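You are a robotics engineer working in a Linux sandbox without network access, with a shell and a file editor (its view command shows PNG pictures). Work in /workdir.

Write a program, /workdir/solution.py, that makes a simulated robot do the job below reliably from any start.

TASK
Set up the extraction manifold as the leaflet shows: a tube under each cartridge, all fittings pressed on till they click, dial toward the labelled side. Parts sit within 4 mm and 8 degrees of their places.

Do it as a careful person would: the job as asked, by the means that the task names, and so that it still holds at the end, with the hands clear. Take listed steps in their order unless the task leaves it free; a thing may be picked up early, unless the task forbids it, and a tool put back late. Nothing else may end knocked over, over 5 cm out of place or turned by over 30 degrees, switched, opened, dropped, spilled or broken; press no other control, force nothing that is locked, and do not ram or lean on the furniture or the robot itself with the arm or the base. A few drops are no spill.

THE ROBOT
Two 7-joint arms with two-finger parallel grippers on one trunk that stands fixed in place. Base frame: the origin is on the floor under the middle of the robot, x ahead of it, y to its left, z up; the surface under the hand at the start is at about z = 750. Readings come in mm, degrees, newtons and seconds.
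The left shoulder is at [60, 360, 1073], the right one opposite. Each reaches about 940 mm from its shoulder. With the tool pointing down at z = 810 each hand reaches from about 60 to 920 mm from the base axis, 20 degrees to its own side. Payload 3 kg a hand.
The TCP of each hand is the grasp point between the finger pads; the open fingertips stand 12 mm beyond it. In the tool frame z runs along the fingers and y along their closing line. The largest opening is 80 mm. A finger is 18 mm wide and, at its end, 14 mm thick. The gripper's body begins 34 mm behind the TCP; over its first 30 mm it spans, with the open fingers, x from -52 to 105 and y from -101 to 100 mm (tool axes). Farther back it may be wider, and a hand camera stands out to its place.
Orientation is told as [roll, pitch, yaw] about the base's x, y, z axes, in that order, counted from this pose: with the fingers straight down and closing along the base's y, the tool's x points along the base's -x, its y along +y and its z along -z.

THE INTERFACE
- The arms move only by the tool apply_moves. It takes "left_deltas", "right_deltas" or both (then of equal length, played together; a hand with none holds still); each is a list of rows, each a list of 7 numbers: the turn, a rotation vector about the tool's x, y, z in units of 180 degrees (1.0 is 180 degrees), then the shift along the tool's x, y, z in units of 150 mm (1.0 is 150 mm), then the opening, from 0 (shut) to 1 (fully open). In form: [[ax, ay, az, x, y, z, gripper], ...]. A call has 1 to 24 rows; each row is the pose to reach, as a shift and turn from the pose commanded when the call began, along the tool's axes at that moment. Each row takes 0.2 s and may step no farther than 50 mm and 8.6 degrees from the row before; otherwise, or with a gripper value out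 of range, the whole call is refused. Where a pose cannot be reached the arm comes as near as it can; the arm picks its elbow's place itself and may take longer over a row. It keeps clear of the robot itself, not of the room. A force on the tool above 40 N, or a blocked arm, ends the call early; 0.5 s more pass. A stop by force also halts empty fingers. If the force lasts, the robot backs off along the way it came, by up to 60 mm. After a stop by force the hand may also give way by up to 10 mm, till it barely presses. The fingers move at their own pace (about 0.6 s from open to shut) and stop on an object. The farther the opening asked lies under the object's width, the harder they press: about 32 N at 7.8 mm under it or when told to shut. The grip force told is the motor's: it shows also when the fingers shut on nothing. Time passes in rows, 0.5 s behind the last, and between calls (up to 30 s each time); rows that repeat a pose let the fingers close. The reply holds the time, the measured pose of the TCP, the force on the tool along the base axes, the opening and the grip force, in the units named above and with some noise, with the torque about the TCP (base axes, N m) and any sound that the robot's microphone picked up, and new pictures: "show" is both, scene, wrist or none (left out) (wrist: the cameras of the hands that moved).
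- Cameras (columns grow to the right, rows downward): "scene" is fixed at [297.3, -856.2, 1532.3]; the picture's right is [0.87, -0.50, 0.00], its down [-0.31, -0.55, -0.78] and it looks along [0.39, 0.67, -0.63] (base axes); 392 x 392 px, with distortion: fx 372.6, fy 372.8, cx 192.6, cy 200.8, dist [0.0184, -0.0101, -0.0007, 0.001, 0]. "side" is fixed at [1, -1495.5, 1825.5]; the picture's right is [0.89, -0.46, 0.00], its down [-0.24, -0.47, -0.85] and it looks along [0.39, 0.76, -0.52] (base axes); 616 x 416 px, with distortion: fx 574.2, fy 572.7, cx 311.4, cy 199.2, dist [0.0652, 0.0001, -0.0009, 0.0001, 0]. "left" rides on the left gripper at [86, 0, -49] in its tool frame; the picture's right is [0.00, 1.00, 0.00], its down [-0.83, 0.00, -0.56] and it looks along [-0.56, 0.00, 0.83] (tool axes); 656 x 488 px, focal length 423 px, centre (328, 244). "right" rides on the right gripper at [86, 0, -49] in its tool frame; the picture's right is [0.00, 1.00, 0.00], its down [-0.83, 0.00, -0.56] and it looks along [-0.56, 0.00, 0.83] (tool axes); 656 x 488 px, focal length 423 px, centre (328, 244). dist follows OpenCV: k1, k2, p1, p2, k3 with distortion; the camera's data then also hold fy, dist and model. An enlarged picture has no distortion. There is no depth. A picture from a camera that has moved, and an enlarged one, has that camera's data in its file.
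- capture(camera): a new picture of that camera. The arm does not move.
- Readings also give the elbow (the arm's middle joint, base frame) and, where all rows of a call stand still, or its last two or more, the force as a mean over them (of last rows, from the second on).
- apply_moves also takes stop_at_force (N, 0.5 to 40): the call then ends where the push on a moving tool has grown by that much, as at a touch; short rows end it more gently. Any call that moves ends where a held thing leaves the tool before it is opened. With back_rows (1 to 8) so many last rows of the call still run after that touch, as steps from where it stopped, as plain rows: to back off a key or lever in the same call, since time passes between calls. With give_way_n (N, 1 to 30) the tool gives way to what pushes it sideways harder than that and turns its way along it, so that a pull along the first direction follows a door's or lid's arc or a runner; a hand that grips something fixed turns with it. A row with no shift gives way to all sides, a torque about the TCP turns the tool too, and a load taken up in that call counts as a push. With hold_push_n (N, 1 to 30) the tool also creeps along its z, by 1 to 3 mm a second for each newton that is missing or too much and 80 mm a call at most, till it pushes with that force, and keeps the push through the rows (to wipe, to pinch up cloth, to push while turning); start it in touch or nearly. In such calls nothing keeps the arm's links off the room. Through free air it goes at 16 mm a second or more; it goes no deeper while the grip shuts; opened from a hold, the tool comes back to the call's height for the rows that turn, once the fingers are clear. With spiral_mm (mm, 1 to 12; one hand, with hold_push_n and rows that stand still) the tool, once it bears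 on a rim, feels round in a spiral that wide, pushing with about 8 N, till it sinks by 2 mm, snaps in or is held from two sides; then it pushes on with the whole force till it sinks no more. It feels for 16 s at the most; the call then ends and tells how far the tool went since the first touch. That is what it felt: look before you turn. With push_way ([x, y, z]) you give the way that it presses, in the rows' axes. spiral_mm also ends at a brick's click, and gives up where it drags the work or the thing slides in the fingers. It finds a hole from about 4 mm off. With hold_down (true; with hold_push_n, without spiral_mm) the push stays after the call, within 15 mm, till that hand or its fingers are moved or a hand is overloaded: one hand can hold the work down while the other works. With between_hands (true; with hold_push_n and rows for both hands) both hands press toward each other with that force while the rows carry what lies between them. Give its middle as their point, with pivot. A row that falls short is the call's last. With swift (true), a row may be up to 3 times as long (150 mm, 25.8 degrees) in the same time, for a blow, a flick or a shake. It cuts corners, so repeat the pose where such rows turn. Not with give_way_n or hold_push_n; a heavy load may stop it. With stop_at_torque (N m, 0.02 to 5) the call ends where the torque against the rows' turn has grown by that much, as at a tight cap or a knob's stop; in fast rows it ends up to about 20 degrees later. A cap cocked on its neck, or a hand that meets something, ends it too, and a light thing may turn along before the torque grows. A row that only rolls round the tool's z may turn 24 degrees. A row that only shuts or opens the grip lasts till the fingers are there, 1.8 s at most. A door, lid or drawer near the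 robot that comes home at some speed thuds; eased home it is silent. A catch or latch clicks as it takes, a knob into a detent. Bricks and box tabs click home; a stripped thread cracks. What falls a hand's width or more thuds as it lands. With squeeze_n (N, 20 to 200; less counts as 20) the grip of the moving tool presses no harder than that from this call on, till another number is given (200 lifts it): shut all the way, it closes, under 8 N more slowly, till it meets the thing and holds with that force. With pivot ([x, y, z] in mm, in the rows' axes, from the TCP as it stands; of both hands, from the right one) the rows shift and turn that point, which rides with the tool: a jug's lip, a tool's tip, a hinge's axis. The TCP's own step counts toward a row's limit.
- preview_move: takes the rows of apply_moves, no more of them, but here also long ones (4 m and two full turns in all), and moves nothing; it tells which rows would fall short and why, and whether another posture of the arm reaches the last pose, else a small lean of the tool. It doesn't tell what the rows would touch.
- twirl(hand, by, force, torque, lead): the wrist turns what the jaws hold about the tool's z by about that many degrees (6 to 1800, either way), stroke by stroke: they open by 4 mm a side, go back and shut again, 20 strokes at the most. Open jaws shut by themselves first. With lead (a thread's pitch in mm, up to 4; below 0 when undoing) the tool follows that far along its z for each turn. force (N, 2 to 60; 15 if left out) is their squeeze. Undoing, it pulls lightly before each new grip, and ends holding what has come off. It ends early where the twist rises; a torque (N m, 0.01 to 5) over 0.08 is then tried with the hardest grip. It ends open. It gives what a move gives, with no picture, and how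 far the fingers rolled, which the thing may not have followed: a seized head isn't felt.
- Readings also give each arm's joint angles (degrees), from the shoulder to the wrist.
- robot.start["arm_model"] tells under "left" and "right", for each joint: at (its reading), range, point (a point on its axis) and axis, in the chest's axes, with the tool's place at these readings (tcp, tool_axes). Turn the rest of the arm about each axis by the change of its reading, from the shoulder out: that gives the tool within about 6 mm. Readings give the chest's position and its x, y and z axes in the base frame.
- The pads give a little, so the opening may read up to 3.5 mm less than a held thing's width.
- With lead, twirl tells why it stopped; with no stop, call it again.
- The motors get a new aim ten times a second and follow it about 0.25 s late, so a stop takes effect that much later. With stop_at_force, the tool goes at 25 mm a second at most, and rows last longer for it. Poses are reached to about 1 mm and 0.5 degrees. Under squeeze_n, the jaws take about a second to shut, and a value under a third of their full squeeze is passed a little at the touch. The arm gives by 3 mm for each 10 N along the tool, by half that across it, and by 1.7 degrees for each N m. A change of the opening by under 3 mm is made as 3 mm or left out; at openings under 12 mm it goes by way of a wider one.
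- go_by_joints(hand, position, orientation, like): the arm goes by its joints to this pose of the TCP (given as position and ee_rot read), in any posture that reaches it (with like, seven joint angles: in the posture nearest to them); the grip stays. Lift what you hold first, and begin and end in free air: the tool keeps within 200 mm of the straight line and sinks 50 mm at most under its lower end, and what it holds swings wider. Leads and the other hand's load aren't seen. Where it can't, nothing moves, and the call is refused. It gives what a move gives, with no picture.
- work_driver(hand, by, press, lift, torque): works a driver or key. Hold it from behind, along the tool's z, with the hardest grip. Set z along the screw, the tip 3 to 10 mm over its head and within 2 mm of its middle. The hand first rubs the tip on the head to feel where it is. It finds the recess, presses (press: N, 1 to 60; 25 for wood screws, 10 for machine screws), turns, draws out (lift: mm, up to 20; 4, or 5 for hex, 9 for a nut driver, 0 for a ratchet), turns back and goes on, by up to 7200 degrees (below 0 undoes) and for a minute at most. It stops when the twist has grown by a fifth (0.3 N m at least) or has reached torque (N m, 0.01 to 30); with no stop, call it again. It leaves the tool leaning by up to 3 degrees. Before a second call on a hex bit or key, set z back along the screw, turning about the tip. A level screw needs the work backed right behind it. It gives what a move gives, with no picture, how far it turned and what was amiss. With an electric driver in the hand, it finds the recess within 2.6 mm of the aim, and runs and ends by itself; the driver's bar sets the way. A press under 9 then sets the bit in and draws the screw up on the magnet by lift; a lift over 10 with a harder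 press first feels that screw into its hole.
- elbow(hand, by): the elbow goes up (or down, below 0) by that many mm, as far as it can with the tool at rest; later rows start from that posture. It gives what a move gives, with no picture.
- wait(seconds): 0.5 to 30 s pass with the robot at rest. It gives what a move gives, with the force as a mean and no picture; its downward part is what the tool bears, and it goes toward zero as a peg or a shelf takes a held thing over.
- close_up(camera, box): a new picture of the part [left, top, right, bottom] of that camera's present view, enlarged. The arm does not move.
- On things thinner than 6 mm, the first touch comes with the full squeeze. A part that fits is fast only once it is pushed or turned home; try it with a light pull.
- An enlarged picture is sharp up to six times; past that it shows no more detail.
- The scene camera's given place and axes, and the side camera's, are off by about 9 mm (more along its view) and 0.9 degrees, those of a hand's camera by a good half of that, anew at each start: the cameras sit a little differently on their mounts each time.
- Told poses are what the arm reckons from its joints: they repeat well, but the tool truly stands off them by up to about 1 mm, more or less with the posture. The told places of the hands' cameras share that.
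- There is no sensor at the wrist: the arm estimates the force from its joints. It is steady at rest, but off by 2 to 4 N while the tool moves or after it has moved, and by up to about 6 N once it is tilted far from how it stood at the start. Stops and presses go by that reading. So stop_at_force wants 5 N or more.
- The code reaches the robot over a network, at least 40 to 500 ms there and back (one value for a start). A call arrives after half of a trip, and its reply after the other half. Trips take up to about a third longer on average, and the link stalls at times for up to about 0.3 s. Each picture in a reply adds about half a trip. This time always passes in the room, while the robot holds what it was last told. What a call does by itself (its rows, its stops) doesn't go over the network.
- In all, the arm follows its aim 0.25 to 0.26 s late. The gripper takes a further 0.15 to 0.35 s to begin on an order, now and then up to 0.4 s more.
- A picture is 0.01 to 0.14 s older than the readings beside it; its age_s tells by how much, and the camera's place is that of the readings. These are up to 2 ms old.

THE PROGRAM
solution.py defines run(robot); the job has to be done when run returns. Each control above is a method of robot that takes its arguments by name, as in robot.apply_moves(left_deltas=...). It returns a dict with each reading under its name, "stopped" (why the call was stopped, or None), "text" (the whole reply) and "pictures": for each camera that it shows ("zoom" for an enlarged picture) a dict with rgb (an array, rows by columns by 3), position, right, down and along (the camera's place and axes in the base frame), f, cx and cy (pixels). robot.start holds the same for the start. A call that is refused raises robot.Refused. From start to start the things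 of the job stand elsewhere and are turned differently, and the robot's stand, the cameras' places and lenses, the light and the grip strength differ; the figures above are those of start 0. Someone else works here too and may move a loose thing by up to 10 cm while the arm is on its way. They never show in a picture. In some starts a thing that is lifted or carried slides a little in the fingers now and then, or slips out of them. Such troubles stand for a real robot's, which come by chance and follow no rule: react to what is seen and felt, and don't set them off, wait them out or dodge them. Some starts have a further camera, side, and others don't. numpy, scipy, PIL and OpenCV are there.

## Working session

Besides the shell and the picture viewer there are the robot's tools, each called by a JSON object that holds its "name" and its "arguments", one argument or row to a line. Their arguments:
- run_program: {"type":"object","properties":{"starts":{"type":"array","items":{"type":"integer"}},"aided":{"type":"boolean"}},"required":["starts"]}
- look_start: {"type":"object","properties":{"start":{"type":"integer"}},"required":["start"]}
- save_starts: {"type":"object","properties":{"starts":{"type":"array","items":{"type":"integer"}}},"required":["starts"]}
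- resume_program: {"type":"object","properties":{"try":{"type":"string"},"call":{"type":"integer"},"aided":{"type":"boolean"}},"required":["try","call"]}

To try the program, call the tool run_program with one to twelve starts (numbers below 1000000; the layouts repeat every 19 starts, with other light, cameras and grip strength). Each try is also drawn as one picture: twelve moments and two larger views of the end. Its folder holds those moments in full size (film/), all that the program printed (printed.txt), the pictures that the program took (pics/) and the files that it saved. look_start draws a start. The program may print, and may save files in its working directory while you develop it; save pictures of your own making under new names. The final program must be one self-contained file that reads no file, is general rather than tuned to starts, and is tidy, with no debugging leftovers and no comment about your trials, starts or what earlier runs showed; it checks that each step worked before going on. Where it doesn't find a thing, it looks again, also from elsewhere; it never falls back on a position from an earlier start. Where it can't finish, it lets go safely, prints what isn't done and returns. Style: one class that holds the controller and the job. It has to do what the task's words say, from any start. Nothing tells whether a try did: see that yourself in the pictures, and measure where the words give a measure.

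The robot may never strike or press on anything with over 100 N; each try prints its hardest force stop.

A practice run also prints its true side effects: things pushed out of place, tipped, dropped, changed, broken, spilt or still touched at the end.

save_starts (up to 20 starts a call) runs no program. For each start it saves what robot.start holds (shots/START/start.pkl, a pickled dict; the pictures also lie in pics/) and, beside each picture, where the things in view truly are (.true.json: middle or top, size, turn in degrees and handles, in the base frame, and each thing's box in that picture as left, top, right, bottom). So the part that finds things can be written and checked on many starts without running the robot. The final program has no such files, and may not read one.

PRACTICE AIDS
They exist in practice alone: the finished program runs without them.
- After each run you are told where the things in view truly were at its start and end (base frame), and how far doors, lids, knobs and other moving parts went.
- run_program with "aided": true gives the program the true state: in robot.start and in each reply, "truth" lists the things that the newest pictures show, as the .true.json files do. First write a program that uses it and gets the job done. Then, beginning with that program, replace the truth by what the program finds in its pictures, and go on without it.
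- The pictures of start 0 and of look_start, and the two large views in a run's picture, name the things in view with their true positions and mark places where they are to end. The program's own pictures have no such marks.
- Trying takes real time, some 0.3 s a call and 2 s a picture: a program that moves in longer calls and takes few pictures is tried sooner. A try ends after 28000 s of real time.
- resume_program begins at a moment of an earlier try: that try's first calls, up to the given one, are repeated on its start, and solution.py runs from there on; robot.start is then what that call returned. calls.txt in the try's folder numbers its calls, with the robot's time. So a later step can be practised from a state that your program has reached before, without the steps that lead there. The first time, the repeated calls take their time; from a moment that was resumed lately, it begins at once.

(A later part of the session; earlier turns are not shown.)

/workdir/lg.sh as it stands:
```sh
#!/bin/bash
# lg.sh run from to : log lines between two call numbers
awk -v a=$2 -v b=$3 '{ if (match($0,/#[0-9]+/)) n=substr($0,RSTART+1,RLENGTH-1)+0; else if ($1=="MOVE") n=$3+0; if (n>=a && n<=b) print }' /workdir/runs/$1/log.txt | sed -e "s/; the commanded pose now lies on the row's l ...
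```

{"name": "run_program", "arguments": {
  "starts": [100,101,102,103,104,105,106,107,108,109,114,115]
}}

```text
start 100: the program ran to its end; ended at 985 s after 608 calls; force stops 0; side effects: none; picture: runs/019_start100/film.png
truly, at the start (base frame, mm): glass manifold tank middle [617.0, -87.0, 811.0], turned -94.0 degrees; white tube carrier middle [525.0, -395.0, 805.0], turned -95.0 degrees; white manifold lid middle [640.0, -404.0, 775.0], turned -95.0 degrees; amber test tube middle [646.0, 294.0, 804.0], turned -90.0 degrees; amber test tube middle [646.0, 252.0, 804.0], turned -90.0 degrees; amber test tube middle [646.0, 210.0, 804.0], turned -90.0 degrees; amber test tube middle [646.0, 168.0, 804.0], turned -90.0 degrees; amber test tube middle [646.0, 126.0, 804.0], turned -90.0 degrees; blue stopcock middle [446.0, 257.0, 755.0], turned 95.0 degrees; green sorbent cartridge middle [607.0, 350.0, 759.0], turned -165.0 degrees; blue stopcock middle [395.0, 185.0, 755.0], turned 167.0 degrees; green sorbent cartridge middle [442.0, 87.0, 759.0], turned -49.0 degrees; blue stopcock middle [445.0, -15.0, 755.0], turned 14.0 degrees; green sorbent cartridge middle [580.0, 210.0, 792.0], turned -90.0 degrees; blue stopcock middle [465.0, 130.0, 755.0], turned -17.0 degrees; green sorbent cartridge middle [580.0, 168.0, 792.0], turned -90.0 degrees
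truly, at the end (base frame, mm): glass manifold tank middle [618.0, -87.0, 811.0], turned -94.0 degrees; white tube carrier middle [617.0, -97.0, 809.0], turned -94.0 degrees; white manifold lid middle [618.0, -99.0, 885.0], turned -94.0 degrees; amber test tube middle [614.0, -149.0, 812.0], turned -139.0 degrees; amber test tube middle [615.0, -122.0, 812.0], turned -124.0 degrees; amber test tube middle [619.0, -72.0, 812.0], turned -124.0 degrees; amber test tube middle [621.0, -44.0, 812.0], turned -49.0 degrees; amber test tube middle [624.0, -16.0, 812.0], turned -94.0 degrees; blue stopcock middle [610.0, -151.0, 903.0], turned -95.0 degrees; green sorbent cartridge middle [616.0, -124.0, 950.0], turned 41.0 degrees; blue stopcock middle [620.0, -18.0, 902.0], turned -95.0 degrees; green sorbent cartridge middle [620.0, -74.0, 950.0], turned 125.0 degrees; blue stopcock middle [616.0, -74.0, 902.0], turned -94.0 degrees; green sorbent cartridge middle [614.0, -152.0, 950.0], turned -140.0 degrees; blue stopcock middle [612.0, -123.0, 902.0], turned -96.0 degrees; green sorbent cartridge middle [622.0, -46.0, 950.0], turned -97.0 degrees
TROUBLE step 0 call 26 the plug was missed
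TROUBLE step 9 call 265 the right arm was stopped on its way: it found no way there; nothing moved
TROUBLE step 15 call 489 the cartridge does not go in
DONE t985

start 101: the program ran to its end; ended at 811 s after 545 calls; force stops 0; side effects: none; picture: runs/019_start101/film.png
truly, at the start (base frame, mm): glass manifold tank middle [623.0, -220.0, 811.0], turned -94.0 degrees; white tube carrier middle [516.0, -510.0, 805.0], turned -90.0 degrees; white manifold lid middle [631.0, -509.0, 775.0], turned -90.0 degrees; amber test tube middle [646.0, 194.0, 804.0], turned -90.0 degrees; amber test tube middle [646.0, 152.0, 804.0], turned -90.0 degrees; amber test tube middle [646.0, 110.0, 804.0], turned -90.0 degrees; amber test tube middle [646.0, 68.0, 804.0], turned -90.0 degrees; amber test tube middle [646.0, 26.0, 804.0], turned -90.0 degrees; blue stopcock middle [424.0, 232.0, 755.0], turned -141.0 degrees; green sorbent cartridge middle [626.0, 273.0, 759.0], turned 165.0 degrees; blue stopcock middle [493.0, 262.0, 755.0], turned 131.0 degrees; green sorbent cartridge middle [439.0, -203.0, 759.0], turned -167.0 degrees; blue stopcock middle [436.0, 160.0, 755.0], turned -20.0 degrees; green sorbent cartridge middle [580.0, 110.0, 792.0], turned -90.0 degrees; blue stopcock middle [553.0, 272.0, 755.0], turned -88.0 degrees; green sorbent cartridge middle [580.0, 68.0, 792.0], turned -90.0 degrees
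truly, at the end (base frame, mm): glass manifold tank middle [623.0, -220.0, 811.0], turned -94.0 degrees; white tube carrier middle [623.0, -232.0, 809.0], turned -94.0 degrees; white manifold lid middle [624.0, -231.0, 885.0], turned -94.0 degrees; amber test tube middle [619.0, -285.0, 812.0], turned -34.0 degrees; amber test tube middle [621.0, -257.0, 812.0], turned -94.0 degrees; amber test tube middle [625.0, -207.0, 812.0], turned -95.0 degrees; amber test tube middle [626.0, -180.0, 812.0], turned -110.0 degrees; amber test tube middle [628.0, -152.0, 812.0], turned -80.0 degrees; blue stopcock middle [622.0, -206.0, 902.0], turned -94.0 degrees; green sorbent cartridge middle [622.0, -256.0, 950.0], turned 23.0 degrees; blue stopcock middle [619.0, -256.0, 902.0], turned -94.0 degrees; green sorbent cartridge middle [625.0, -206.0, 950.0], turned 46.0 degrees; blue stopcock middle [624.0, -178.0, 903.0], turned -93.0 degrees; green sorbent cartridge middle [620.0, -283.0, 950.0], turned -52.0 degrees; blue stopcock middle [617.0, -283.0, 903.0], turned -95.0 degrees; green sorbent cartridge middle [627.0, -178.0, 950.0], turned -111.0 degrees
TROUBLE step 7 call 154 the stopcock was missed
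DONE t811

start 102: the program ran to its end; ended at 1030 s after 565 calls; force stops 0; side effects: none; picture: runs/019_start102/film.png
truly, at the start (base frame, mm): glass manifold tank middle [720.0, -273.0, 811.0], turned -90.0 degrees; white tube carrier middle [635.0, -558.0, 805.0], turned -88.0 degrees; white manifold lid middle [750.0, -554.0, 775.0], turned -88.0 degrees; amber test tube middle [746.0, 144.0, 804.0], turned -90.0 degrees; amber test tube middle [746.0, 102.0, 804.0], turned -90.0 degrees; amber test tube middle [746.0, 60.0, 804.0], turned -90.0 degrees; amber test tube middle [746.0, 18.0, 804.0], turned -90.0 degrees; amber test tube middle [746.0, -24.0, 804.0], turned -90.0 degrees; blue stopcock middle [673.0, 233.0, 755.0], turned 140.0 degrees; green sorbent cartridge middle [553.0, -26.0, 763.0], turned -172.0 degrees; blue stopcock middle [529.0, 159.0, 755.0], turned -148.0 degrees; green sorbent cartridge middle [550.0, 225.0, 759.0], turned -41.0 degrees; blue stopcock middle [596.0, -266.0, 755.0], turned 101.0 degrees; green sorbent cartridge middle [680.0, 60.0, 792.0], turned -90.0 degrees; blue stopcock middle [613.0, -208.0, 755.0], turned 36.0 degrees; green sorbent cartridge middle [680.0, 18.0, 792.0], turned -90.0 degrees
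truly, at the end (base frame, mm): glass manifold tank middle [722.0, -273.0, 811.0], turned -90.0 degrees; white tube carrier middle [723.0, -286.0, 809.0], turned -90.0 degrees; white manifold lid middle [723.0, -283.0, 885.0], turned -90.0 degrees; amber test tube middle [722.0, -340.0, 812.0], turned -74.0 degrees; amber test tube middle [723.0, -312.0, 812.0], turned -75.0 degrees; amber test tube middle [723.0, -261.0, 812.0], turned -90.0 degrees; amber test tube middle [724.0, -233.0, 812.0], turned -106.0 degrees; amber test tube middle [723.0, -205.0, 812.0], turned -92.0 degrees; blue stopcock middle [720.0, -336.0, 903.0], turned -90.0 degrees; green sorbent cartridge middle [724.0, -258.0, 950.0], turned -90.0 degrees; blue stopcock middle [720.0, -308.0, 902.0], turned -90.0 degrees; green sorbent cartridge middle [723.0, -308.0, 950.0], turned 118.0 degrees; blue stopcock middle [720.0, -230.0, 902.0], turned -91.0 degrees; green sorbent cartridge middle [723.0, -335.0, 950.0], turned -47.0 degrees; blue stopcock middle [721.0, -202.0, 903.0], turned -91.0 degrees; green sorbent cartridge middle [724.0, -230.0, 950.0], turned -108.0 degrees
TROUBLE step 15 call 400 the cartridge does not go in
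TROUBLE step 18 call 500 the right arm was stopped on its way: stopped in row 6 (right hand): the held thing left the tool; the command
TROUBLE step 18 call 517 no gauge can be reached
TROUBLE step 18 call 531 no gauge is to be seen
TROUBLE step 18 call 547 no gauge can be reached
TROUBLE step 18 call 565 no gauge can be reached
FAILED step 18 KeyboardInterrupt('too many')

start 103: the program ran to its end; ended at 1060 s after 607 calls; force stops 0; side effects: spe cartridge0 is still touched; picture: runs/019_start103/film.png
truly, at the start (base frame, mm): glass manifold tank middle [770.0, -250.0, 811.0], turned -90.0 degrees; white tube carrier middle [661.0, -550.0, 805.0], turned -92.0 degrees; white manifold lid middle [776.0, -555.0, 775.0], turned -92.0 degrees; amber test tube middle [796.0, 144.0, 804.0], turned -90.0 degrees; amber test tube middle [796.0, 102.0, 804.0], turned -90.0 degrees; amber test tube middle [796.0, 60.0, 804.0], turned -90.0 degrees; amber test tube middle [796.0, 18.0, 804.0], turned -90.0 degrees; amber test tube middle [796.0, -24.0, 804.0], turned -90.0 degrees; blue stopcock middle [559.0, 95.0, 755.0], turned 129.0 degrees; green sorbent cartridge middle [629.0, -211.0, 759.0], turned 63.0 degrees; blue stopcock middle [647.0, -307.0, 755.0], turned 17.0 degrees; green sorbent cartridge middle [755.0, 208.0, 759.0], turned 151.0 degrees; blue stopcock middle [593.0, -42.0, 755.0], turned 75.0 degrees; green sorbent cartridge middle [730.0, 60.0, 792.0], turned -90.0 degrees; blue stopcock middle [685.0, 198.0, 755.0], turned -148.0 degrees; green sorbent cartridge middle [730.0, 18.0, 792.0], turned -90.0 degrees
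truly, at the end (base frame, mm): glass manifold tank middle [754.0, -253.0, 811.0], turned -90.0 degrees; white tube carrier middle [754.0, -266.0, 809.0], turned -90.0 degrees; white manifold lid middle [756.0, -264.0, 885.0], turned -90.0 degrees; amber test tube middle [754.0, -320.0, 812.0], turned -16.0 degrees; amber test tube middle [754.0, -291.0, 812.0], turned -31.0 degrees; amber test tube middle [755.0, -241.0, 812.0], turned -29.0 degrees; amber test tube middle [755.0, -213.0, 812.0], turned -46.0 degrees; amber test tube middle [754.0, -186.0, 812.0], turned -61.0 degrees; blue stopcock middle [752.0, -317.0, 903.0], turned -89.0 degrees; green sorbent cartridge middle [732.0, -25.0, 830.0], turned 165.0 degrees; blue stopcock middle [752.0, -183.0, 902.0], turned -90.0 degrees; green sorbent cartridge middle [755.0, 208.0, 759.0], turned 151.0 degrees; blue stopcock middle [752.0, -289.0, 903.0], turned -90.0 degrees; green sorbent cartridge middle [730.0, 60.0, 792.0], turned -90.0 degrees; blue stopcock middle [752.0, -211.0, 903.0], turned -90.0 degrees; green sorbent cartridge middle [756.0, -211.0, 950.0], turned -107.0 degrees
TROUBLE step 0 call 33 the cartridge does not go in
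TROUBLE step 0 call 42 the cartridge does not go in
TROUBLE step 7 call 234 the stopcock is not where it should be
TROUBLE step 15 call 547 the cartridge does not go in
TROUBLE step 15 call 558 the cartridge does not go in
TROUBLE step 15 call 607 the cartridge does not go in
FAILED step 15 KeyboardInterrupt('too many')

start 104: the program ran to its end; ended at 1077 s after 653 calls; force stops 0; side effects: spe cartridge2 on the floor; spe cartridge0 is still touched; picture: runs/019_start104/film.png
truly, at the start (base frame, mm): glass manifold tank middle [668.0, -291.0, 811.0], turned -93.0 degrees; white tube carrier middle [582.0, -645.0, 805.0], turned -71.0 degrees; white manifold lid middle [691.0, -607.0, 775.0], turned -71.0 degrees; amber test tube middle [696.0, 94.0, 804.0], turned -90.0 degrees; amber test tube middle [696.0, 52.0, 804.0], turned -90.0 degrees; amber test tube middle [696.0, 10.0, 804.0], turned -90.0 degrees; amber test tube middle [696.0, -32.0, 804.0], turned -90.0 degrees; amber test tube middle [696.0, -74.0, 804.0], turned -90.0 degrees; blue stopcock middle [646.0, 182.0, 755.0], turned -161.0 degrees; green sorbent cartridge middle [509.0, -31.0, 763.0], turned 70.0 degrees; blue stopcock middle [582.0, 149.0, 755.0], turned -47.0 degrees; green sorbent cartridge middle [502.0, 122.0, 759.0], turned 21.0 degrees; blue stopcock middle [495.0, -51.0, 755.0], turned -91.0 degrees; green sorbent cartridge middle [630.0, 10.0, 792.0], turned -90.0 degrees; blue stopcock middle [478.0, -106.0, 755.0], turned 157.0 degrees; green sorbent cartridge middle [630.0, -32.0, 792.0], turned -90.0 degrees
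truly, at the end (base frame, mm): glass manifold tank middle [669.0, -291.0, 811.0], turned -93.0 degrees; white tube carrier middle [668.0, -302.0, 809.0], turned -93.0 degrees; white manifold lid middle [669.0, -301.0, 885.0], turned -93.0 degrees; amber test tube middle [666.0, -355.0, 812.0], turned -78.0 degrees; amber test tube middle [667.0, -328.0, 812.0], turned -78.0 degrees; amber test tube middle [669.0, -277.0, 812.0], turned -78.0 degrees; amber test tube middle [671.0, -249.0, 812.0], turned -48.0 degrees; amber test tube middle [672.0, -222.0, 812.0], turned -78.0 degrees; blue stopcock middle [669.0, -248.0, 903.0], turned -92.0 degrees; green sorbent cartridge middle [632.0, -73.0, 836.0], turned -168.0 degrees; blue stopcock middle [665.0, -326.0, 902.0], turned -92.0 degrees; green sorbent cartridge middle [631.0, 11.0, 792.0], turned 93.0 degrees; blue stopcock middle [663.0, -354.0, 903.0], turned -94.0 degrees; green sorbent cartridge middle [407.0, -791.0, 9.0], turned 180.0 degrees; blue stopcock middle [667.0, -276.0, 902.0], turned -94.0 degrees; green sorbent cartridge middle [673.0, -248.0, 950.0], turned -109.0 degrees
TROUBLE step 8 call 246 the stopcock does not go in
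TROUBLE step 8 call 254 the stopcock does not go in
TROUBLE step 11 call 440 the cartridge is not where it should be
TROUBLE step 14 call 559 the cartridge does not go in
TROUBLE step 14 call 568 the cartridge does not go in
TROUBLE step 15 call 653 the cartridge does not go in
FAILED step 15 KeyboardInterrupt('too many')

start 105: the program ran to its end; ended at 1150 s after 741 calls; force stops 1, the hardest at 40 N; side effects: none; picture: runs/019_start105/film.png
truly, at the start (base frame, mm): glass manifold tank middle [667.0, -257.0, 811.0], turned -81.0 degrees; white tube carrier middle [586.0, -567.0, 805.0], turned -85.0 degrees; white manifold lid middle [700.0, -558.0, 775.0], turned -85.0 degrees; amber test tube middle [696.0, 144.0, 804.0], turned -90.0 degrees; amber test tube middle [696.0, 102.0, 804.0], turned -90.0 degrees; amber test tube middle [696.0, 60.0, 804.0], turned -90.0 degrees; amber test tube middle [696.0, 18.0, 804.0], turned -90.0 degrees; amber test tube middle [696.0, -24.0, 804.0], turned -90.0 degrees; blue stopcock middle [474.0, 43.0, 755.0], turned -148.0 degrees; green sorbent cartridge middle [479.0, -154.0, 759.0], turned 1.0 degrees; blue stopcock middle [498.0, -239.0, 755.0], turned 18.0 degrees; green sorbent cartridge middle [647.0, -102.0, 759.0], turned -2.0 degrees; blue stopcock middle [563.0, -234.0, 755.0], turned 54.0 degrees; green sorbent cartridge middle [630.0, 60.0, 792.0], turned -90.0 degrees; blue stopcock middle [541.0, -120.0, 755.0], turned 160.0 degrees; green sorbent cartridge middle [630.0, 18.0, 792.0], turned -90.0 degrees
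truly, at the end (base frame, mm): glass manifold tank middle [668.0, -257.0, 811.0], turned -81.0 degrees; white tube carrier middle [668.0, -270.0, 809.0], turned -81.0 degrees; white manifold lid middle [670.0, -267.0, 885.0], turned -81.0 degrees; amber test tube middle [676.0, -323.0, 812.0], turned -7.0 degrees; amber test tube middle [672.0, -295.0, 812.0], turned -67.0 degrees; amber test tube middle [664.0, -246.0, 812.0], turned -66.0 degrees; amber test tube middle [660.0, -217.0, 812.0], turned -112.0 degrees; amber test tube middle [655.0, -190.0, 812.0], turned -67.0 degrees; blue stopcock middle [659.0, -215.0, 902.0], turned -81.0 degrees; green sorbent cartridge middle [666.0, -242.0, 950.0], turned 158.0 degrees; blue stopcock middle [663.0, -243.0, 902.0], turned -81.0 degrees; green sorbent cartridge middle [674.0, -291.0, 950.0], turned 43.0 degrees; blue stopcock middle [654.0, -187.0, 903.0], turned -80.0 degrees; green sorbent cartridge middle [679.0, -319.0, 950.0], turned 10.0 degrees; blue stopcock middle [675.0, -320.0, 903.0], turned -78.0 degrees; green sorbent cartridge middle [662.0, -215.0, 950.0], turned -99.0 degrees
TROUBLE step 9 call 359 the stopcock is not where it should be
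TROUBLE step 10 call 423 row 5 steps farther than a row can; nothing moved
DONE t1150

start 106: the program ran to its end; ended at 579 s after 358 calls; force stops 0; side effects: spe tap4 is still touched; picture: runs/019_start106/film.png
truly, at the start (base frame, mm): glass manifold tank middle [618.0, -150.0, 811.0], turned -91.0 degrees; white tube carrier middle [531.0, -450.0, 805.0], turned -90.0 degrees; white manifold lid middle [645.0, -451.0, 775.0], turned -90.0 degrees; amber test tube middle [646.0, 244.0, 804.0], turned -90.0 degrees; amber test tube middle [646.0, 202.0, 804.0], turned -90.0 degrees; amber test tube middle [646.0, 160.0, 804.0], turned -90.0 degrees; amber test tube middle [646.0, 118.0, 804.0], turned -90.0 degrees; amber test tube middle [646.0, 76.0, 804.0], turned -90.0 degrees; blue stopcock middle [445.0, 190.0, 755.0], turned -44.0 degrees; green sorbent cartridge middle [617.0, 324.0, 759.0], turned -25.0 degrees; blue stopcock middle [434.0, 8.0, 755.0], turned 113.0 degrees; green sorbent cartridge middle [556.0, 297.0, 759.0], turned 135.0 degrees; blue stopcock middle [467.0, -155.0, 755.0], turned -173.0 degrees; green sorbent cartridge middle [580.0, 160.0, 792.0], turned -90.0 degrees; blue stopcock middle [529.0, -48.0, 755.0], turned 69.0 degrees; green sorbent cartridge middle [580.0, 118.0, 792.0], turned -90.0 degrees
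truly, at the end (base frame, mm): glass manifold tank middle [636.0, -158.0, 811.0], turned -88.0 degrees; white tube carrier middle [634.0, -167.0, 809.0], turned -88.0 degrees; white manifold lid middle [637.0, -170.0, 885.0], turned -88.0 degrees; amber test tube middle [636.0, -219.0, 812.0], turned -106.0 degrees; amber test tube middle [635.0, -192.0, 812.0], turned -118.0 degrees; amber test tube middle [633.0, -143.0, 812.0], turned -58.0 degrees; amber test tube middle [632.0, -114.0, 812.0], turned -60.0 degrees; amber test tube middle [631.0, -86.0, 812.0], turned -92.0 degrees; blue stopcock middle [445.0, 190.0, 755.0], turned -44.0 degrees; green sorbent cartridge middle [617.0, 324.0, 759.0], turned -25.0 degrees; blue stopcock middle [434.0, 8.0, 755.0], turned 113.0 degrees; green sorbent cartridge middle [556.0, 297.0, 759.0], turned 135.0 degrees; blue stopcock middle [467.0, -155.0, 755.0], turned -173.0 degrees; green sorbent cartridge middle [580.0, 160.0, 792.0], turned -90.0 degrees; blue stopcock middle [431.0, 76.0, 755.0], turned -157.0 degrees; green sorbent cartridge middle [580.0, 118.0, 792.0], turned -90.0 degrees
TROUBLE step 0 call 78 the carrier does not go in
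TROUBLE step 0 call 121 the carrier does not go in
TROUBLE step 2 call 181 the tube is not where it should be
TROUBLE step 3 call 214 the tube is not where it should be
TROUBLE step 3 call 248 the tube is not where it should be
TROUBLE step 7 call 358 the lid is not where it was
FAILED step 7 KeyboardInterrupt('too many')

start 107: the program ran to its end; ended at 352 s after 224 calls; force stops 0; side effects: none; picture: runs/019_start107/film.png
truly, at the start (base frame, mm): glass manifold tank middle [575.0, -106.0, 811.0], turned -93.0 degrees; white tube carrier middle [483.0, -391.0, 805.0], turned -90.0 degrees; white manifold lid middle [598.0, -392.0, 775.0], turned -90.0 degrees; amber test tube middle [596.0, 294.0, 804.0], turned -90.0 degrees; amber test tube middle [596.0, 252.0, 804.0], turned -90.0 degrees; amber test tube middle [596.0, 210.0, 804.0], turned -90.0 degrees; amber test tube middle [596.0, 168.0, 804.0], turned -90.0 degrees; amber test tube middle [596.0, 126.0, 804.0], turned -90.0 degrees; blue stopcock middle [382.0, 210.0, 755.0], turned 67.0 degrees; green sorbent cartridge middle [378.0, -31.0, 759.0], turned -72.0 degrees; blue stopcock middle [522.0, 32.0, 755.0], turned -91.0 degrees; green sorbent cartridge middle [385.0, 308.0, 759.0], turned 90.0 degrees; blue stopcock middle [418.0, 180.0, 757.0], turned -171.0 degrees; green sorbent cartridge middle [530.0, 210.0, 792.0], turned -90.0 degrees; blue stopcock middle [482.0, -100.0, 755.0], turned 103.0 degrees; green sorbent cartridge middle [530.0, 168.0, 792.0], turned -90.0 degrees
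truly, at the end (base frame, mm): glass manifold tank middle [579.0, -106.0, 811.0], turned -93.0 degrees; white tube carrier middle [579.0, -117.0, 809.0], turned -93.0 degrees; white manifold lid middle [598.0, -392.0, 775.0], turned -90.0 degrees; amber test tube middle [595.0, 294.0, 804.0], turned -106.0 degrees; amber test tube middle [596.0, 252.0, 804.0], turned -90.0 degrees; amber test tube middle [596.0, 210.0, 804.0], turned -90.0 degrees; amber test tube middle [596.0, 168.0, 804.0], turned -90.0 degrees; amber test tube middle [596.0, 126.0, 804.0], turned -90.0 degrees; blue stopcock middle [382.0, 210.0, 755.0], turned 67.0 degrees; green sorbent cartridge middle [378.0, -31.0, 759.0], turned -72.0 degrees; blue stopcock middle [461.0, 129.0, 774.0], turned -166.0 degrees; green sorbent cartridge middle [385.0, 308.0, 759.0], turned 90.0 degrees; blue stopcock middle [418.0, 180.0, 757.0], turned -171.0 degrees; green sorbent cartridge middle [530.0, 210.0, 792.0], turned -90.0 degrees; blue stopcock middle [383.0, -220.0, 760.0], turned 19.0 degrees; green sorbent cartridge middle [530.0, 168.0, 792.0], turned -90.0 degrees
TROUBLE step 0 call 63 row 20 steps farther than a row can; nothing moved
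TROUBLE step 0 call 132 the left arm was stopped on its way: stopped in row 6 (left hand): the held thing left the tool; the commanded
TROUBLE step 1 call 178 no tube can be reached
TROUBLE step 1 call 192 no tube can be reached
TROUBLE step 1 call 206 no tube can be reached
TROUBLE step 1 call 224 no tube can be reached
FAILED step 1 KeyboardInterrupt('too many')

start 108: the program ran to its end; ended at 1095 s after 588 calls; force stops 0; side effects: spe cartridge0 is still touched; picture: runs/019_start108/film.png
truly, at the start (base frame, mm): glass manifold tank middle [674.0, -219.0, 811.0], turned -88.0 degrees; white tube carrier middle [588.0, -498.0, 805.0], turned -94.0 degrees; white manifold lid middle [703.0, -505.0, 775.0], turned -94.0 degrees; amber test tube middle [696.0, 194.0, 804.0], turned -90.0 degrees; amber test tube middle [696.0, 152.0, 804.0], turned -90.0 degrees; amber test tube middle [696.0, 110.0, 804.0], turned -90.0 degrees; amber test tube middle [696.0, 68.0, 804.0], turned -90.0 degrees; amber test tube middle [696.0, 26.0, 804.0], turned -90.0 degrees; blue stopcock middle [512.0, -98.0, 755.0], turned 178.0 degrees; green sorbent cartridge middle [508.0, -195.0, 759.0], turned -97.0 degrees; blue stopcock middle [498.0, -10.0, 755.0], turned 47.0 degrees; green sorbent cartridge middle [499.0, 83.0, 759.0], turned -106.0 degrees; blue stopcock middle [479.0, -63.0, 755.0], turned 24.0 degrees; green sorbent cartridge middle [630.0, 110.0, 792.0], turned -90.0 degrees; blue stopcock middle [485.0, 168.0, 755.0], turned 28.0 degrees; green sorbent cartridge middle [630.0, 68.0, 792.0], turned -90.0 degrees
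truly, at the end (base frame, mm): glass manifold tank middle [676.0, -218.0, 811.0], turned -88.0 degrees; white tube carrier middle [677.0, -230.0, 809.0], turned -88.0 degrees; white manifold lid middle [678.0, -228.0, 885.0], turned -88.0 degrees; amber test tube middle [679.0, -284.0, 812.0], turned -72.0 degrees; amber test tube middle [678.0, -256.0, 812.0], turned -89.0 degrees; amber test tube middle [677.0, -206.0, 812.0], turned -88.0 degrees; amber test tube middle [675.0, -177.0, 812.0], turned -104.0 degrees; amber test tube middle [675.0, -150.0, 812.0], turned -102.0 degrees; blue stopcock middle [672.0, -147.0, 902.0], turned -88.0 degrees; green sorbent cartridge middle [631.0, 27.0, 831.0], turned -165.0 degrees; blue stopcock middle [674.0, -204.0, 903.0], turned -88.0 degrees; green sorbent cartridge middle [499.0, 83.0, 759.0], turned -106.0 degrees; blue stopcock middle [673.0, -176.0, 902.0], turned -87.0 degrees; green sorbent cartridge middle [630.0, 110.0, 792.0], turned -90.0 degrees; blue stopcock middle [676.0, -281.0, 902.0], turned -87.0 degrees; green sorbent cartridge middle [676.0, -175.0, 950.0], turned -105.0 degrees
TROUBLE step 0 call 31 the right arm was stopped on its way: it found no way there; nothing moved
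TROUBLE step 7 call 181 row 19 steps farther than a row can; nothing moved
TROUBLE step 8 call 279 the stopcock is not where it should be
TROUBLE step 12 call 478 row 8 steps farther than a row can; nothing moved
TROUBLE step 15 call 579 the cartridge does not go in
TROUBLE step 15 call 588 the cartridge does not go in
FAILED step 15 KeyboardInterrupt('too many')

start 109: the program ran to its end; ended at 1480 s after 758 calls; force stops 0; side effects: spe cartridge1 on the floor; picture: runs/019_start109/film.png
truly, at the start (base frame, mm): glass manifold tank middle [772.0, -152.0, 811.0], turned -92.0 degrees; white tube carrier middle [687.0, -478.0, 805.0], turned -68.0 degrees; white manifold lid middle [794.0, -435.0, 775.0], turned -68.0 degrees; amber test tube middle [796.0, 244.0, 804.0], turned -90.0 degrees; amber test tube middle [796.0, 202.0, 804.0], turned -90.0 degrees; amber test tube middle [796.0, 160.0, 804.0], turned -90.0 degrees; amber test tube middle [796.0, 118.0, 804.0], turned -90.0 degrees; amber test tube middle [796.0, 76.0, 804.0], turned -90.0 degrees; blue stopcock middle [709.0, 312.0, 755.0], turned -177.0 degrees; green sorbent cartridge middle [616.0, 250.0, 759.0], turned -106.0 degrees; blue stopcock middle [641.0, 344.0, 755.0], turned 148.0 degrees; green sorbent cartridge middle [747.0, -1.0, 759.0], turned -114.0 degrees; blue stopcock middle [655.0, -28.0, 755.0], turned -1.0 degrees; green sorbent cartridge middle [730.0, 160.0, 792.0], turned -90.0 degrees; blue stopcock middle [626.0, -172.0, 755.0], turned 46.0 degrees; green sorbent cartridge middle [730.0, 118.0, 792.0], turned -90.0 degrees
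truly, at the end (base frame, mm): glass manifold tank middle [736.0, -160.0, 811.0], turned -92.0 degrees; white tube carrier middle [736.0, -173.0, 809.0], turned -92.0 degrees; white manifold lid middle [737.0, -171.0, 885.0], turned -92.0 degrees; amber test tube middle [734.0, -227.0, 812.0], turned -76.0 degrees; amber test tube middle [735.0, -199.0, 812.0], turned -77.0 degrees; amber test tube middle [737.0, -147.0, 812.0], turned -77.0 degrees; amber test tube middle [738.0, -120.0, 812.0], turned -108.0 degrees; amber test tube middle [739.0, -91.0, 812.0], turned -93.0 degrees; blue stopcock middle [733.0, -196.0, 902.0], turned -90.0 degrees; green sorbent cartridge middle [737.0, -196.0, 950.0], turned 163.0 degrees; blue stopcock middle [732.0, -223.0, 903.0], turned -92.0 degrees; green sorbent cartridge middle [285.0, 171.0, 9.0], turned -146.0 degrees; blue stopcock middle [737.0, -89.0, 902.0], turned -92.0 degrees; green sorbent cartridge middle [738.0, -145.0, 950.0], turned -63.0 degrees; blue stopcock middle [736.0, -117.0, 902.0], turned -92.0 degrees; green sorbent cartridge middle [739.0, -117.0, 950.0], turned -95.0 degrees
TROUBLE step 0 call 35 the stopcock is not seen in the jaws
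TROUBLE step 0 call 152 the cartridge does not go in
TROUBLE step 16 call 666 the cartridge is not where it should be
TROUBLE step 16 call 715 the cartridge is not where it should be
TROUBLE step 17 call 744 no cartridge is to be seen
TROUBLE step 17 call 758 no cartridge is to be seen
FAILED step 17 KeyboardInterrupt('too many')

start 114: the program ran to its end; ended at 1179 s after 751 calls; force stops 0; side effects: spe cartridge0 is still touched; picture: runs/019_start114/film.png
truly, at the start (base frame, mm): glass manifold tank middle [772.0, -186.0, 811.0], turned -94.0 degrees; white tube carrier middle [681.0, -486.0, 805.0], turned -93.0 degrees; white manifold lid middle [796.0, -493.0, 775.0], turned -93.0 degrees; amber test tube middle [796.0, 194.0, 804.0], turned -90.0 degrees; amber test tube middle [796.0, 152.0, 804.0], turned -90.0 degrees; amber test tube middle [796.0, 110.0, 804.0], turned -90.0 degrees; amber test tube middle [796.0, 68.0, 804.0], turned -90.0 degrees; amber test tube middle [796.0, 26.0, 804.0], turned -90.0 degrees; blue stopcock middle [662.0, 274.0, 755.0], turned 30.0 degrees; green sorbent cartridge middle [587.0, -226.0, 759.0], turned -54.0 degrees; blue stopcock middle [595.0, 26.0, 755.0], turned -19.0 degrees; green sorbent cartridge middle [587.0, 83.0, 759.0], turned -179.0 degrees; blue stopcock middle [622.0, 159.0, 755.0], turned 12.0 degrees; green sorbent cartridge middle [730.0, 110.0, 792.0], turned -90.0 degrees; blue stopcock middle [637.0, -124.0, 755.0], turned 107.0 degrees; green sorbent cartridge middle [730.0, 68.0, 792.0], turned -90.0 degrees
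truly, at the end (base frame, mm): glass manifold tank middle [768.0, -200.0, 811.0], turned -104.0 degrees; white tube carrier middle [765.0, -211.0, 809.0], turned -104.0 degrees; white manifold lid middle [766.0, -212.0, 885.0], turned -104.0 degrees; amber test tube middle [753.0, -263.0, 812.0], turned -62.0 degrees; amber test tube middle [760.0, -236.0, 812.0], turned -59.0 degrees; amber test tube middle [771.0, -187.0, 812.0], turned -30.0 degrees; amber test tube middle [778.0, -159.0, 812.0], turned -57.0 degrees; amber test tube middle [785.0, -133.0, 812.0], turned -73.0 degrees; blue stopcock middle [750.0, -262.0, 903.0], turned -105.0 degrees; green sorbent cartridge middle [749.0, -174.0, 976.0], turned -153.0 degrees; blue stopcock middle [775.0, -159.0, 903.0], turned -103.0 degrees; green sorbent cartridge middle [587.0, 83.0, 759.0], turned -179.0 degrees; blue stopcock middle [757.0, -236.0, 903.0], turned -101.0 degrees; green sorbent cartridge middle [730.0, 109.0, 792.0], turned -90.0 degrees; blue stopcock middle [768.0, -187.0, 903.0], turned -103.0 degrees; green sorbent cartridge middle [779.0, -160.0, 950.0], turned -104.0 degrees
TROUBLE step 0 call 36 the stopcock was missed
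TROUBLE step 0 call 73 the stopcock was missed
TROUBLE step 3 call 177 the left arm was stopped on its way: stopped in row 5 (left hand): the held thing left the tool; the commanded
TROUBLE step 3 call 226 the tube does not go in
TROUBLE step 15 call 717 the stopcock is not where it was
TROUBLE step 15 call 751 the stopcock is not where it was
FAILED step 15 KeyboardInterrupt('too many')

start 115: the program ran to its end; ended at 801 s after 453 calls; force stops 2, the hardest at 40 N; side effects: none; picture: runs/019_start115/film.png
truly, at the start (base frame, mm): glass manifold tank middle [770.0, -300.0, 811.0], turned -90.0 degrees; white tube carrier middle [680.0, -619.0, 805.0], turned -84.0 degrees; white manifold lid middle [794.0, -608.0, 775.0], turned -84.0 degrees; amber test tube middle [796.0, 94.0, 804.0], turned -90.0 degrees; amber test tube middle [796.0, 52.0, 804.0], turned -90.0 degrees; amber test tube middle [796.0, 10.0, 804.0], turned -90.0 degrees; amber test tube middle [796.0, -32.0, 804.0], turned -90.0 degrees; amber test tube middle [796.0, -74.0, 804.0], turned -90.0 degrees; blue stopcock middle [776.0, -164.0, 755.0], turned -29.0 degrees; green sorbent cartridge middle [589.0, 161.0, 759.0], turned -40.0 degrees; blue stopcock middle [600.0, 79.0, 755.0], turned 15.0 degrees; green sorbent cartridge middle [587.0, -7.0, 759.0], turned -35.0 degrees; blue stopcock middle [667.0, -305.0, 755.0], turned 167.0 degrees; green sorbent cartridge middle [730.0, 10.0, 792.0], turned -90.0 degrees; blue stopcock middle [686.0, 143.0, 755.0], turned -101.0 degrees; green sorbent cartridge middle [730.0, -32.0, 792.0], turned -90.0 degrees
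truly, at the end (base frame, mm): glass manifold tank middle [760.0, -305.0, 811.0], turned -89.0 degrees; white tube carrier middle [759.0, -317.0, 809.0], turned -90.0 degrees; white manifold lid middle [761.0, -316.0, 885.0], turned -89.0 degrees; amber test tube middle [759.0, -370.0, 812.0], turned -30.0 degrees; amber test tube middle [759.0, -342.0, 812.0], turned -60.0 degrees; amber test tube middle [758.0, -292.0, 812.0], turned -61.0 degrees; amber test tube middle [758.0, -264.0, 812.0], turned -45.0 degrees; amber test tube middle [758.0, -236.0, 812.0], turned -75.0 degrees; blue stopcock middle [756.0, -235.0, 902.0], turned -88.0 degrees; green sorbent cartridge middle [589.0, 161.0, 759.0], turned -40.0 degrees; blue stopcock middle [594.0, -418.0, 755.0], turned -91.0 degrees; green sorbent cartridge middle [587.0, -7.0, 759.0], turned -35.0 degrees; blue stopcock middle [757.0, -263.0, 902.0], turned -89.0 degrees; green sorbent cartridge middle [729.0, 10.0, 792.0], turned -90.0 degrees; blue stopcock middle [686.0, 143.0, 755.0], turned -101.0 degrees; green sorbent cartridge middle [729.0, -32.0, 792.0], turned -90.0 degrees
TROUBLE step 10 call 328 the right arm was stopped on its way: it found no way there; nothing moved
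TROUBLE step 10 call 358 the right arm was stopped on its way: stopped (right hand): the arm was blocked (hand on something outside); t
TROUBLE step 10 call 390 the right arm was stopped on its way: stopped (right hand): the force on the tool passed its limit at 40 N (th
TROUBLE step 10 call 426 the right arm was stopped on its way: stopped (right hand): the force on the tool passed its limit at 40 N (th
TROUBLE step 10 call 452 the hand met something on its way to the stopcock
FAILED gave up step 10 t801
```

```bash
cd /workdir && ./lg.sh 019_start103 12 43; echo; ./lg.sh 019_start100 476 500
```

```text
 #13 t13 l n6 sw p[481.8 90.6 943.3] F[ 0.7 -0.9 -0.6] o80.0 g0 
 #16 t30 l n13 sw p[ 328.7 478.4 1101.3] F[ 1.1 -0.6 -0.3] o80.0 g0 
 found {'tube': 5, 'cartridge': 5, 'stopcock': 5, 'plug': 1, 'gauge': 1, 'rack': 1, 'tank': 1, 'lid': 1, 'carrier': 1}
MOVE call 16 t30 step 0: cartridge 4 right -117/51>-30/-35 to rack [ 68. 168. 4.] cost 2.7 
 #17 t31 r n2 sw p[ 477.8 -279.4 952.4] F[-1.4 0.5 -1.5] o25.8 g0 
 #18 t34 r go_by n0 p[ 598.6 -271.3 806.4] F[-1.7 0. -2.8] o25.8 g0 
 #19 t35 r n1 p[ 598.4 -271.3 807.5] F[-1. -0.4 -3. ] o25.8 g0 
 fit v20 cartridge 0.71 d[-0.3 0.8 0.4] r[ 0.3 -0.2 0.4]
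 #21 t37 r n3 p[ 610.5 -245.1 784.5] F[-2.4 -1.5 -1.6] o25.8 g0 
 #22 t39 r n5 {F10} p[ 619.9 -229.5 769.1] F[-1.3 -1.1 -2.1] o25.8 g0 
 #23 t40 r n1 p[ 619.8 -229.7 769.1] F[-1.5 -1.1 -2.1] o14.1 g39 
 #24 t42 r n6 sw p[ 619.3 -229.8 929.2] F[-0.5 0.5 -2.6] o14.1 g39 
 #25 t46 r go_by n0 p[721.4 107.1 929.3] F[-1. -1.2 -2.7] o14.1 g39 
 #26 t47 r n2 p[721.5 105.7 888.9] F[-1.2 -1.8 -2.2] o14.1 g39 
 fit v27 cartridge 0.76 d[-0.8 0.3 -0.3] r[0.2 0.8 0.3]
 fit v27 rack 0.51 d[ 1. -0.4 0. ] r[-0. 0. 0.1]
 #28 t50 r n5 p[722.7 106.1 846.9] F[-1.2 -0.5 0. ] o14.1 g40 
 fit v29 cartridge 0.81 d[-0.7 0.4 0.7] r[0.1 0.2 0. ]
 fit v29 rack 0.56 d[ 1.2 -0.5 0.3] r[-0. 0. -0.]
 #30 t51 r n3 p[723.6 106. 839.7] F[-1.1 -1.5 -0.5] o14.1 g39 
 #31 t53 r n5 {F12} p[723.2 106.5 832.6] F[-1.1 -0.8 -1.5] o14.1 g39 stopped in row 5: FORCE 
 #32 t54 r n2 p[723. 106.9 832.2] F[-4.3 -1.8 7.5] o14.1 g40 
 #33 t56 r n2 p[723.4 103.8 852. ] F[-1.3 -1.2 -1.9] o14.1 g39 
TROUBLE step 0 call 33 the cartridge does not go in
 #34 t57 r n1 p[723.5 104.2 852.4] F[-1.1 -1.2 -2. ] o14.1 g39 
 #35 t59 r n8 sw p[721.3 143.5 888. ] F[-1.3 -1.2 -1.2] o14.1 g39 
 fit v36 cartridge 0.80 d[-0.5 0.4 -0.1] r[ 0.3 0.5 -0.3]
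 fit v36 rack 0.50 d[1.5 0.3 0.1] r[-0. 0. 0.]
 #37 t61 r n5 p[723. 144.7 846.7] F[-1.5 -0.9 -2. ] o14.1 g39 
 fit v38 cartridge 0.79 d[-1. -0.2 0.3] r[-0.2 0.6 0.1]
 fit v38 rack 0.56 d[1.5 0.6 0.3] r[ 0. 0. -0.]
 #39 t63 r n3 p[721.8 144.1 839.8] F[-0.8 -0.5 -1.1] o14.1 g39 
 #40 t65 r n5 {F12} p[722. 144.6 832.2] F[-1.5 -1.1 -2.1] o14.1 g39 stopped in row 4: FORCE 
 #41 t66 r n2 p[722.1 144.1 824.3] F[-1.7 -1.5 -2.6] o14.1 g39 
 #42 t67 r n2 p[722. 144.8 859.1] F[-1.3 -0.2 -1.9] o14.1 g39 
TROUBLE step 0 call 42 the cartridge does not go in
 #43 t68 r n1 p[722.3 144.6 859.3] F[-1.5 -0.1 -1.6] o14.1 g39 

 #476 t768 r go_by n0 p[ 397.8 138. 1032. ] F[ 0.4 2.5 -1.4] o25.8 g0 
 #477 t770 r n8 p[398.6 137.1 806.7] F[-1. 0.2 0.4] o25.8 g0 
 fit v478 cartridge 0.84 d[ 0.4 -0.1 0.2] r[-0.1 -0.1 0.1]
 #479 t772 r n3 p[416. 117.5 784.4] F[-0.5 2.3 -1.1] o25.8 g0 
 #480 t774 r n5 {F10} p[428.6 102.7 769.4] F[-0.2 2.5 -0.1] o25.8 g0 
 #481 t775 r n1 p[428.7 102.6 769.5] F[ 0.3 2.7 -0.3] o14.2 g32 
 #482 t779 r n18 sw p[570.6 128.3 888.3] F[-1.6 0.5 -1.3] o14.2 g32 
 fit v483 cartridge 0.77 d[-0.4 0.2 1.1] r[ 0.1 -0.3 -0.3]
 fit v483 rack 0.40 d[1.1 0.5 0. ] r[-0. 0. 0.]
 #484 t781 r n5 p[572.8 129.1 846.2] F[-1. 1.5 0.6] o14.2 g32 
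 fit v485 cartridge 0.76 d[-0. -0.1 -0.2] r[-0. 0.1 -0. ]
 fit v485 rack 0.46 d[2.4 0.5 0.2] r[ 0. -0. -0.1]
 #486 t783 r n3 p[574. 129.2 838.5] F[ 0.8 1.3 -0.5] o14.2 g32 
 #487 t785 r n5 {F12} p[573.9 129. 831.7] F[-1.1 0.6 -1.1] o14.2 g32 stopped in row 4: FORCE 
 #488 t786 r n2 p[573.9 128.8 825.7] F[-1.3 -1.2 -0.5] o14.2 g32 
 #489 t787 r n2 p[573.3 129.6 857.2] F[ 1.1 0.8 -1.6] o14.2 g32 
TROUBLE step 15 call 489 the cartridge does not go in
 #490 t788 r n1 p[573.3 129.7 857.5] F[ 0.7 1.1 -1.1] o14.2 g32 
 #491 t790 r n8 sw p[571.2 124.2 887. ] F[-0.8 0.6 -0.3] o14.2 g32 
 fit v492 cartridge 0.85 d[ 0.1 -0.3 0.2] r[-0.3 -0.2 0.4]
 fit v492 rack 0.41 d[0.9 0.6 0.1] r[0. 0. 0.]
 #493 t792 r n5 p[572.6 124.7 846.5] F[-0.9 -0.1 -1.1] o14.2 g32 
 fit v494 cartridge 0.81 d[-0.4 -0.1 0.2] r[-0. 0.2 0. ]
 fit v494 rack 0.44 d[1.7 1. 0.3] r[ 0. -0. -0.]
 #495 t794 r n3 p[573.3 124.5 837.9] F[-1.5 -0.6 -1.4] o14.2 g32 
 #496 t796 r n5 {F12} p[572.9 124.7 816.3] F[-0.1 0. 0.8] o14.2 g32 
 #497 t797 r n1 p[573.2 124.8 813.4] F[-1.1 -0.6 3.8] o14.2 g32 
 #498 t798 r n1 p[573.1 124.8 813.4] F[-0.9 0.3 -0.3] o25.2 g0 
 #499 t800 r n4 p[573.4 124.1 855.8] F[-0.8 0.3 0. ] o25.2 g0 
 fit v500 cartridge 0.82 d[1.6 0.6 0.5] r[ 0.1 0.1 -0. ]
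```

```bash
cd /workdir && ./lg.sh 019_start106 12 125 | grep -v "^ *#.* n1 \| sw " | cut -c1-150
```

```text
 found {'tube': 5, 'cartridge': 5, 'stopcock': 5, 'plug': 1, 'gauge': 1, 'rack': 1, 'tank': 1, 'lid': 1, 'carrier': 1}
MOVE call 16 t33 step 0: tube 5 left -60/0>-30/-0 to rack [ 47.2 -84.5 2.5] cost 4.1 [-42. 0. 0.]
 #18 t38 r go_by n0 p[ 329.6 -519.5 1100. ] F[ 0.2 -0.4 0.2] o80.0 g0 
 fit v21 tube 0.80 d[ 0. -0.2 0.1] r[0.1 0. 0.1]
 #22 t44 l n3 p[646.1 244.6 868.7] F[-0.6 1.3 -0.3] o25.6 g0 
 #23 t46 l n5 {F10} p[645.5 243.2 844.3] F[-0.5 1.9 1.1] o25.6 g0 
 fit v26 tube 0.80 d[ 1.1 -0.8 -0.1] r[-0.4 -0.7 0.1]
 #27 t53 l n4 {F6} p[559.6 -50.1 842.7] F[-0.5 -0.9 1.1] o15.2 g41 
 #28 t56 l n8 {F6} p[517.6 -50.3 842.8] F[1. 0. 0.2] o15.2 g41 
 #30 t58 l n4 p[522.1 -49.8 888.2] F[ 0.7 1.5 -1. ] o15.2 g41 
MOVE call 32 t60 step 0: tube 5 left -0/16>-60/1 to rack [134.3 210. 4. ] cost 2.1 
 fit v34 tube 0.80 d[-0.1 -0.1 0.3] r[-0. 0.1 0.1]
 fit v34 rack 0.44 d[-0.5 -0.3 -0. ] r[ 0. -0. 0.]
 #35 t66 l n4 p[645. 243.1 888.2] F[1.5 0.2 0.7] o15.2 g41 
 fit v36 tube 0.74 d[ 0.2 -0.2 0.1] r[-0.1 -0.1 0. ]
 fit v36 rack 0.48 d[-0.4 -0.1 -0.1] r[0. 0. 0.]
 #37 t68 l n3 p[645.7 244.1 879.6] F[-0.5 0.7 -1. ] o15.2 g41 
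 #38 t70 l n7 {F12} p[645.8 243.6 846.2] F[-0.2 -0.9 0.5] o15.2 g41 
 #41 t73 l n4 p[645.8 243.7 888.3] F[ 1.3 2. -1.4] o26.4 g0 
 fit v42 tube 0.81 d[-0.2 -0.2 0.1] r[ 0.2 -0.1 0. ]
MOVE call 42 t73 step 0: stopcock 4 left -7/-20>113/-20 to rack [-71.3 24.4 6. ] cost 2.3 
 #44 t79 l go_by n0 p[497.7 -59.6 871.4] F[0.5 0.6 0.8] o22.0 g0 
 #45 t80 l n2 p[497.8 -58.6 821.4] F[-0.4 1. 0.6] o22.0 g0 
 fit v46 stopcock 0.87 d[ 0.3 -0.9 0. ] r[ 1.6 -0.2 -0.1]
 #47 t82 l n3 p[510.3 -60.5 788.3] F[-0.4 -0.2 -0.3] o22.0 g0 
 #48 t83 l n5 {F10} p[519.4 -62.9 766.1] F[-0.1 -0.7 0.1] o22.0 g0 
 fit v52 stopcock 0.79 d[-0.3 -0.9 2.3] r[ 1.8 -8.2 -0.9]
MOVE call 52 t93 step 0: stopcock 4 left 113/-21>113/-22 to rack [-71.7 24.2 6. ] cost 1.7 
 fit v54 stopcock 0.82 d[-0.4 -0.1 -0.3] r[-0.1 -0.2 -0.5]
 #55 t98 l n4 {F8} p[426.6 92.6 766.3] F[-0.6 2.1 1.3] o10.4 g41 stopped in row 4: FORCE 
 #57 t101 l n4 p[426.6 92.5 810.9] F[-0.5 1.8 -0.7] o21.2 g0 
 fit v58 stopcock 0.87 d[1.3 2. 0. ] r[-3.6 8.8 1.3]
MOVE call 58 t101 step 0: carrier right -0/-0>-2/0 to tank [0. 0. 8.] cost 0.4 
 #60 t107 l go_by n0 p[ 329.7 480. 1100. ] F[ 0.9 0.4 -0.7] o21.2 g0 
 fit v63 tank 0.60 d[-1.5 -1.5 -0. ] r[-0. -0. 0.3]
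 #65 t115 r go_by n0 p[ 529.4 -450.4 924.9] F[0.6 2.3 0.5] o24.4 g0 
 fit v67 carrier 0.50 d[-2.1 -1. -0. ] r[ 0. 0. -0.3]
 #68 t118 r n3 p[ 528.3 -451.2 869. ] F[-0.3 -0.2 0.4] o24.4 g0 
 #69 t120 r n5 {F10} p[ 528.1 -451. 844.7] F[ 1.1 -0.3 1. ] o24.4 g0 
 fit v72 carrier 0.54 d[-0.2 -0.2 -0.8] r[-0. 0.1 1.2]
 fit v72 carrier 0.77 d[ 1.5 -0.4 0.4] r[-0. -1. 0.2]
 fit v72 carrier 0.67 d[-0.1 -0.1 -0. ] r[-0. 0.1 -0.2]
 #73 t126 r n2 p[ 615.8 -161.3 969.2] F[ 1.1 -0.8 -1.3] o13.6 g41 
 fit v74 carrier 0.68 d[-0.1 0.1 0.2] r[ 0. 0.1 -0. ]
 #75 t128 r n3 p[ 615.8 -160.2 961.9] F[ 0. -0.4 0.1] o13.6 g41 
 #76 t130 r n21 {F12} p[ 616. -160.7 961.2] F[ 0.4 -0.4 -1.5] o13.6 g41 stopped in row 5: FORCE 
 #77 t131 r n2 p[ 616.7 -160.4 961. ] F[-0.4 -1.3 9.5] o13.6 g41 
TROUBLE step 0 call 78 the carrier does not go in
 #81 t142 r n21 {F6} p[ 528.3 -451. 845.2] F[0.1 1.4 2.2] o13.6 g41 
 #83 t145 r n4 p[ 528. -450.9 888.5] F[ 0.8 -0.8 -0.5] o24.8 g0 
 found {'tube': 5, 'cartridge': 5, 'stopcock': 5, 'plug': 1, 'gauge': 1, 'rack': 1, 'tank': 1, 'lid': 1, 'carrier': 1}
MOVE call 100 t172 step 0: carrier right 179/0>178/-0 to tank [0. 0. 8.] cost 0.6 
 #102 t176 r go_by n0 p[519.8 -86.6 900.3] F[ 0.9 -0.3 1. ] o24.0 g0 
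 fit v104 tank 0.56 d[-1.5 -1.5 -0. ] r[-0. -0. 0.4]
 fit v107 carrier 0.56 d[ 2.8 -0.6 -0. ] r[ 0. -0. 0.3]
 #108 t185 r n3 p[ 531.6 -450.8 869.2] F[ 0.4 -0.5 1.3] o24.0 g0 
 #109 t187 r n5 {F10} p[ 532.2 -451. 843.8] F[-0.8 -0.4 0.8] o24.0 g0 
 fit v112 carrier 0.55 d[ 0.5 0.1 -0.8] r[ 0.1 -0.3 0. ]
 fit v112 carrier 0.83 d[-0.5 0.1 0.8] r[0.1 0.9 0.1]
 fit v112 carrier 0.72 d[0.1 0. 0.3] r[ 0. 0.1 -0. ]
 #113 t193 r n2 p[ 615.2 -161.3 967.7] F[ 0.4 -0.1 -0.4] o13.6 g41 
 fit v114 carrier 0.74 d[-0.5 0.2 0.4] r[0. 0.2 0. ]
 #115 t195 r n3 p[ 614.5 -161.3 962.2] F[ 0.1 -2. 4.4] o13.6 g41 
 #117 t212 r n4 {'hold_push_n': 8, 'spiral_mm': 4} p[ 612.9 -156.9 960.1] F[-0.7 -2.1 6.5] o13.6 g41 {'the right tool went since the first touch': [-1
 #119 t215 r n21 {F12} p[ 613.4 -157. 959. ] F[-0.1 0.9 -2.1] o13.6 g41 stopped in row 5: FORCE 
 #120 t216 r n2 p[ 613.3 -157.1 958.9] F[0.1 0.4 8.4] o13.6 g41 
TROUBLE step 0 call 121 the carrier does not go in
 #124 t226 r n21 {F6} p[ 532.4 -450.7 846.1] F[0.5 0.5 1.2] o13.6 g41 stopped in row 21: FORCE 
```

```bash
cd /workdir && cat vv.py; python vv.py 019_start106 63 63r 72 74 74r 67; grep -A1 "#117 " runs/019_start106/log.txt | cut -c1-900
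```

```text
exec(open('/workdir/dev/off.py').read())
ims=[]
for a in sys.argv[1:]:
    if not a.rstrip('r').isdigit(): run=a; continue
    v=getv(run,int(a.rstrip('r'))); im=np.ascontiguousarray(v.rgb[::-1,::-1]) if a.endswith('r') else over(v)
    cv2.putText(im,run[-7:]+' '+a,(5,18),0,0.6,(255,0,255),2); ims.append(cv2.resize(im,(656,488) if len(sys.argv)<8 else (480,357),interpolation=cv2.INTER_AREA))
sheet(ims,2 if len(ims)<5 else 3)
   #117 t212 r apply n4 {'hold_push_n': 8, 'spiral_mm': 4, 'push_way': [-0.01570731731182055, -2.710505431213761e-20, 0.9998766324816604]} p[ 612.9 -156.9  960.1] F[-0.7 -2.1  6.5] o13.6 g41  {'the right tool went since the first touch': [-1.7, 4.3, -2.1]}
TEXT ['the right tool went since the first touch: [-1.7, 4.3, -2.1]']
```

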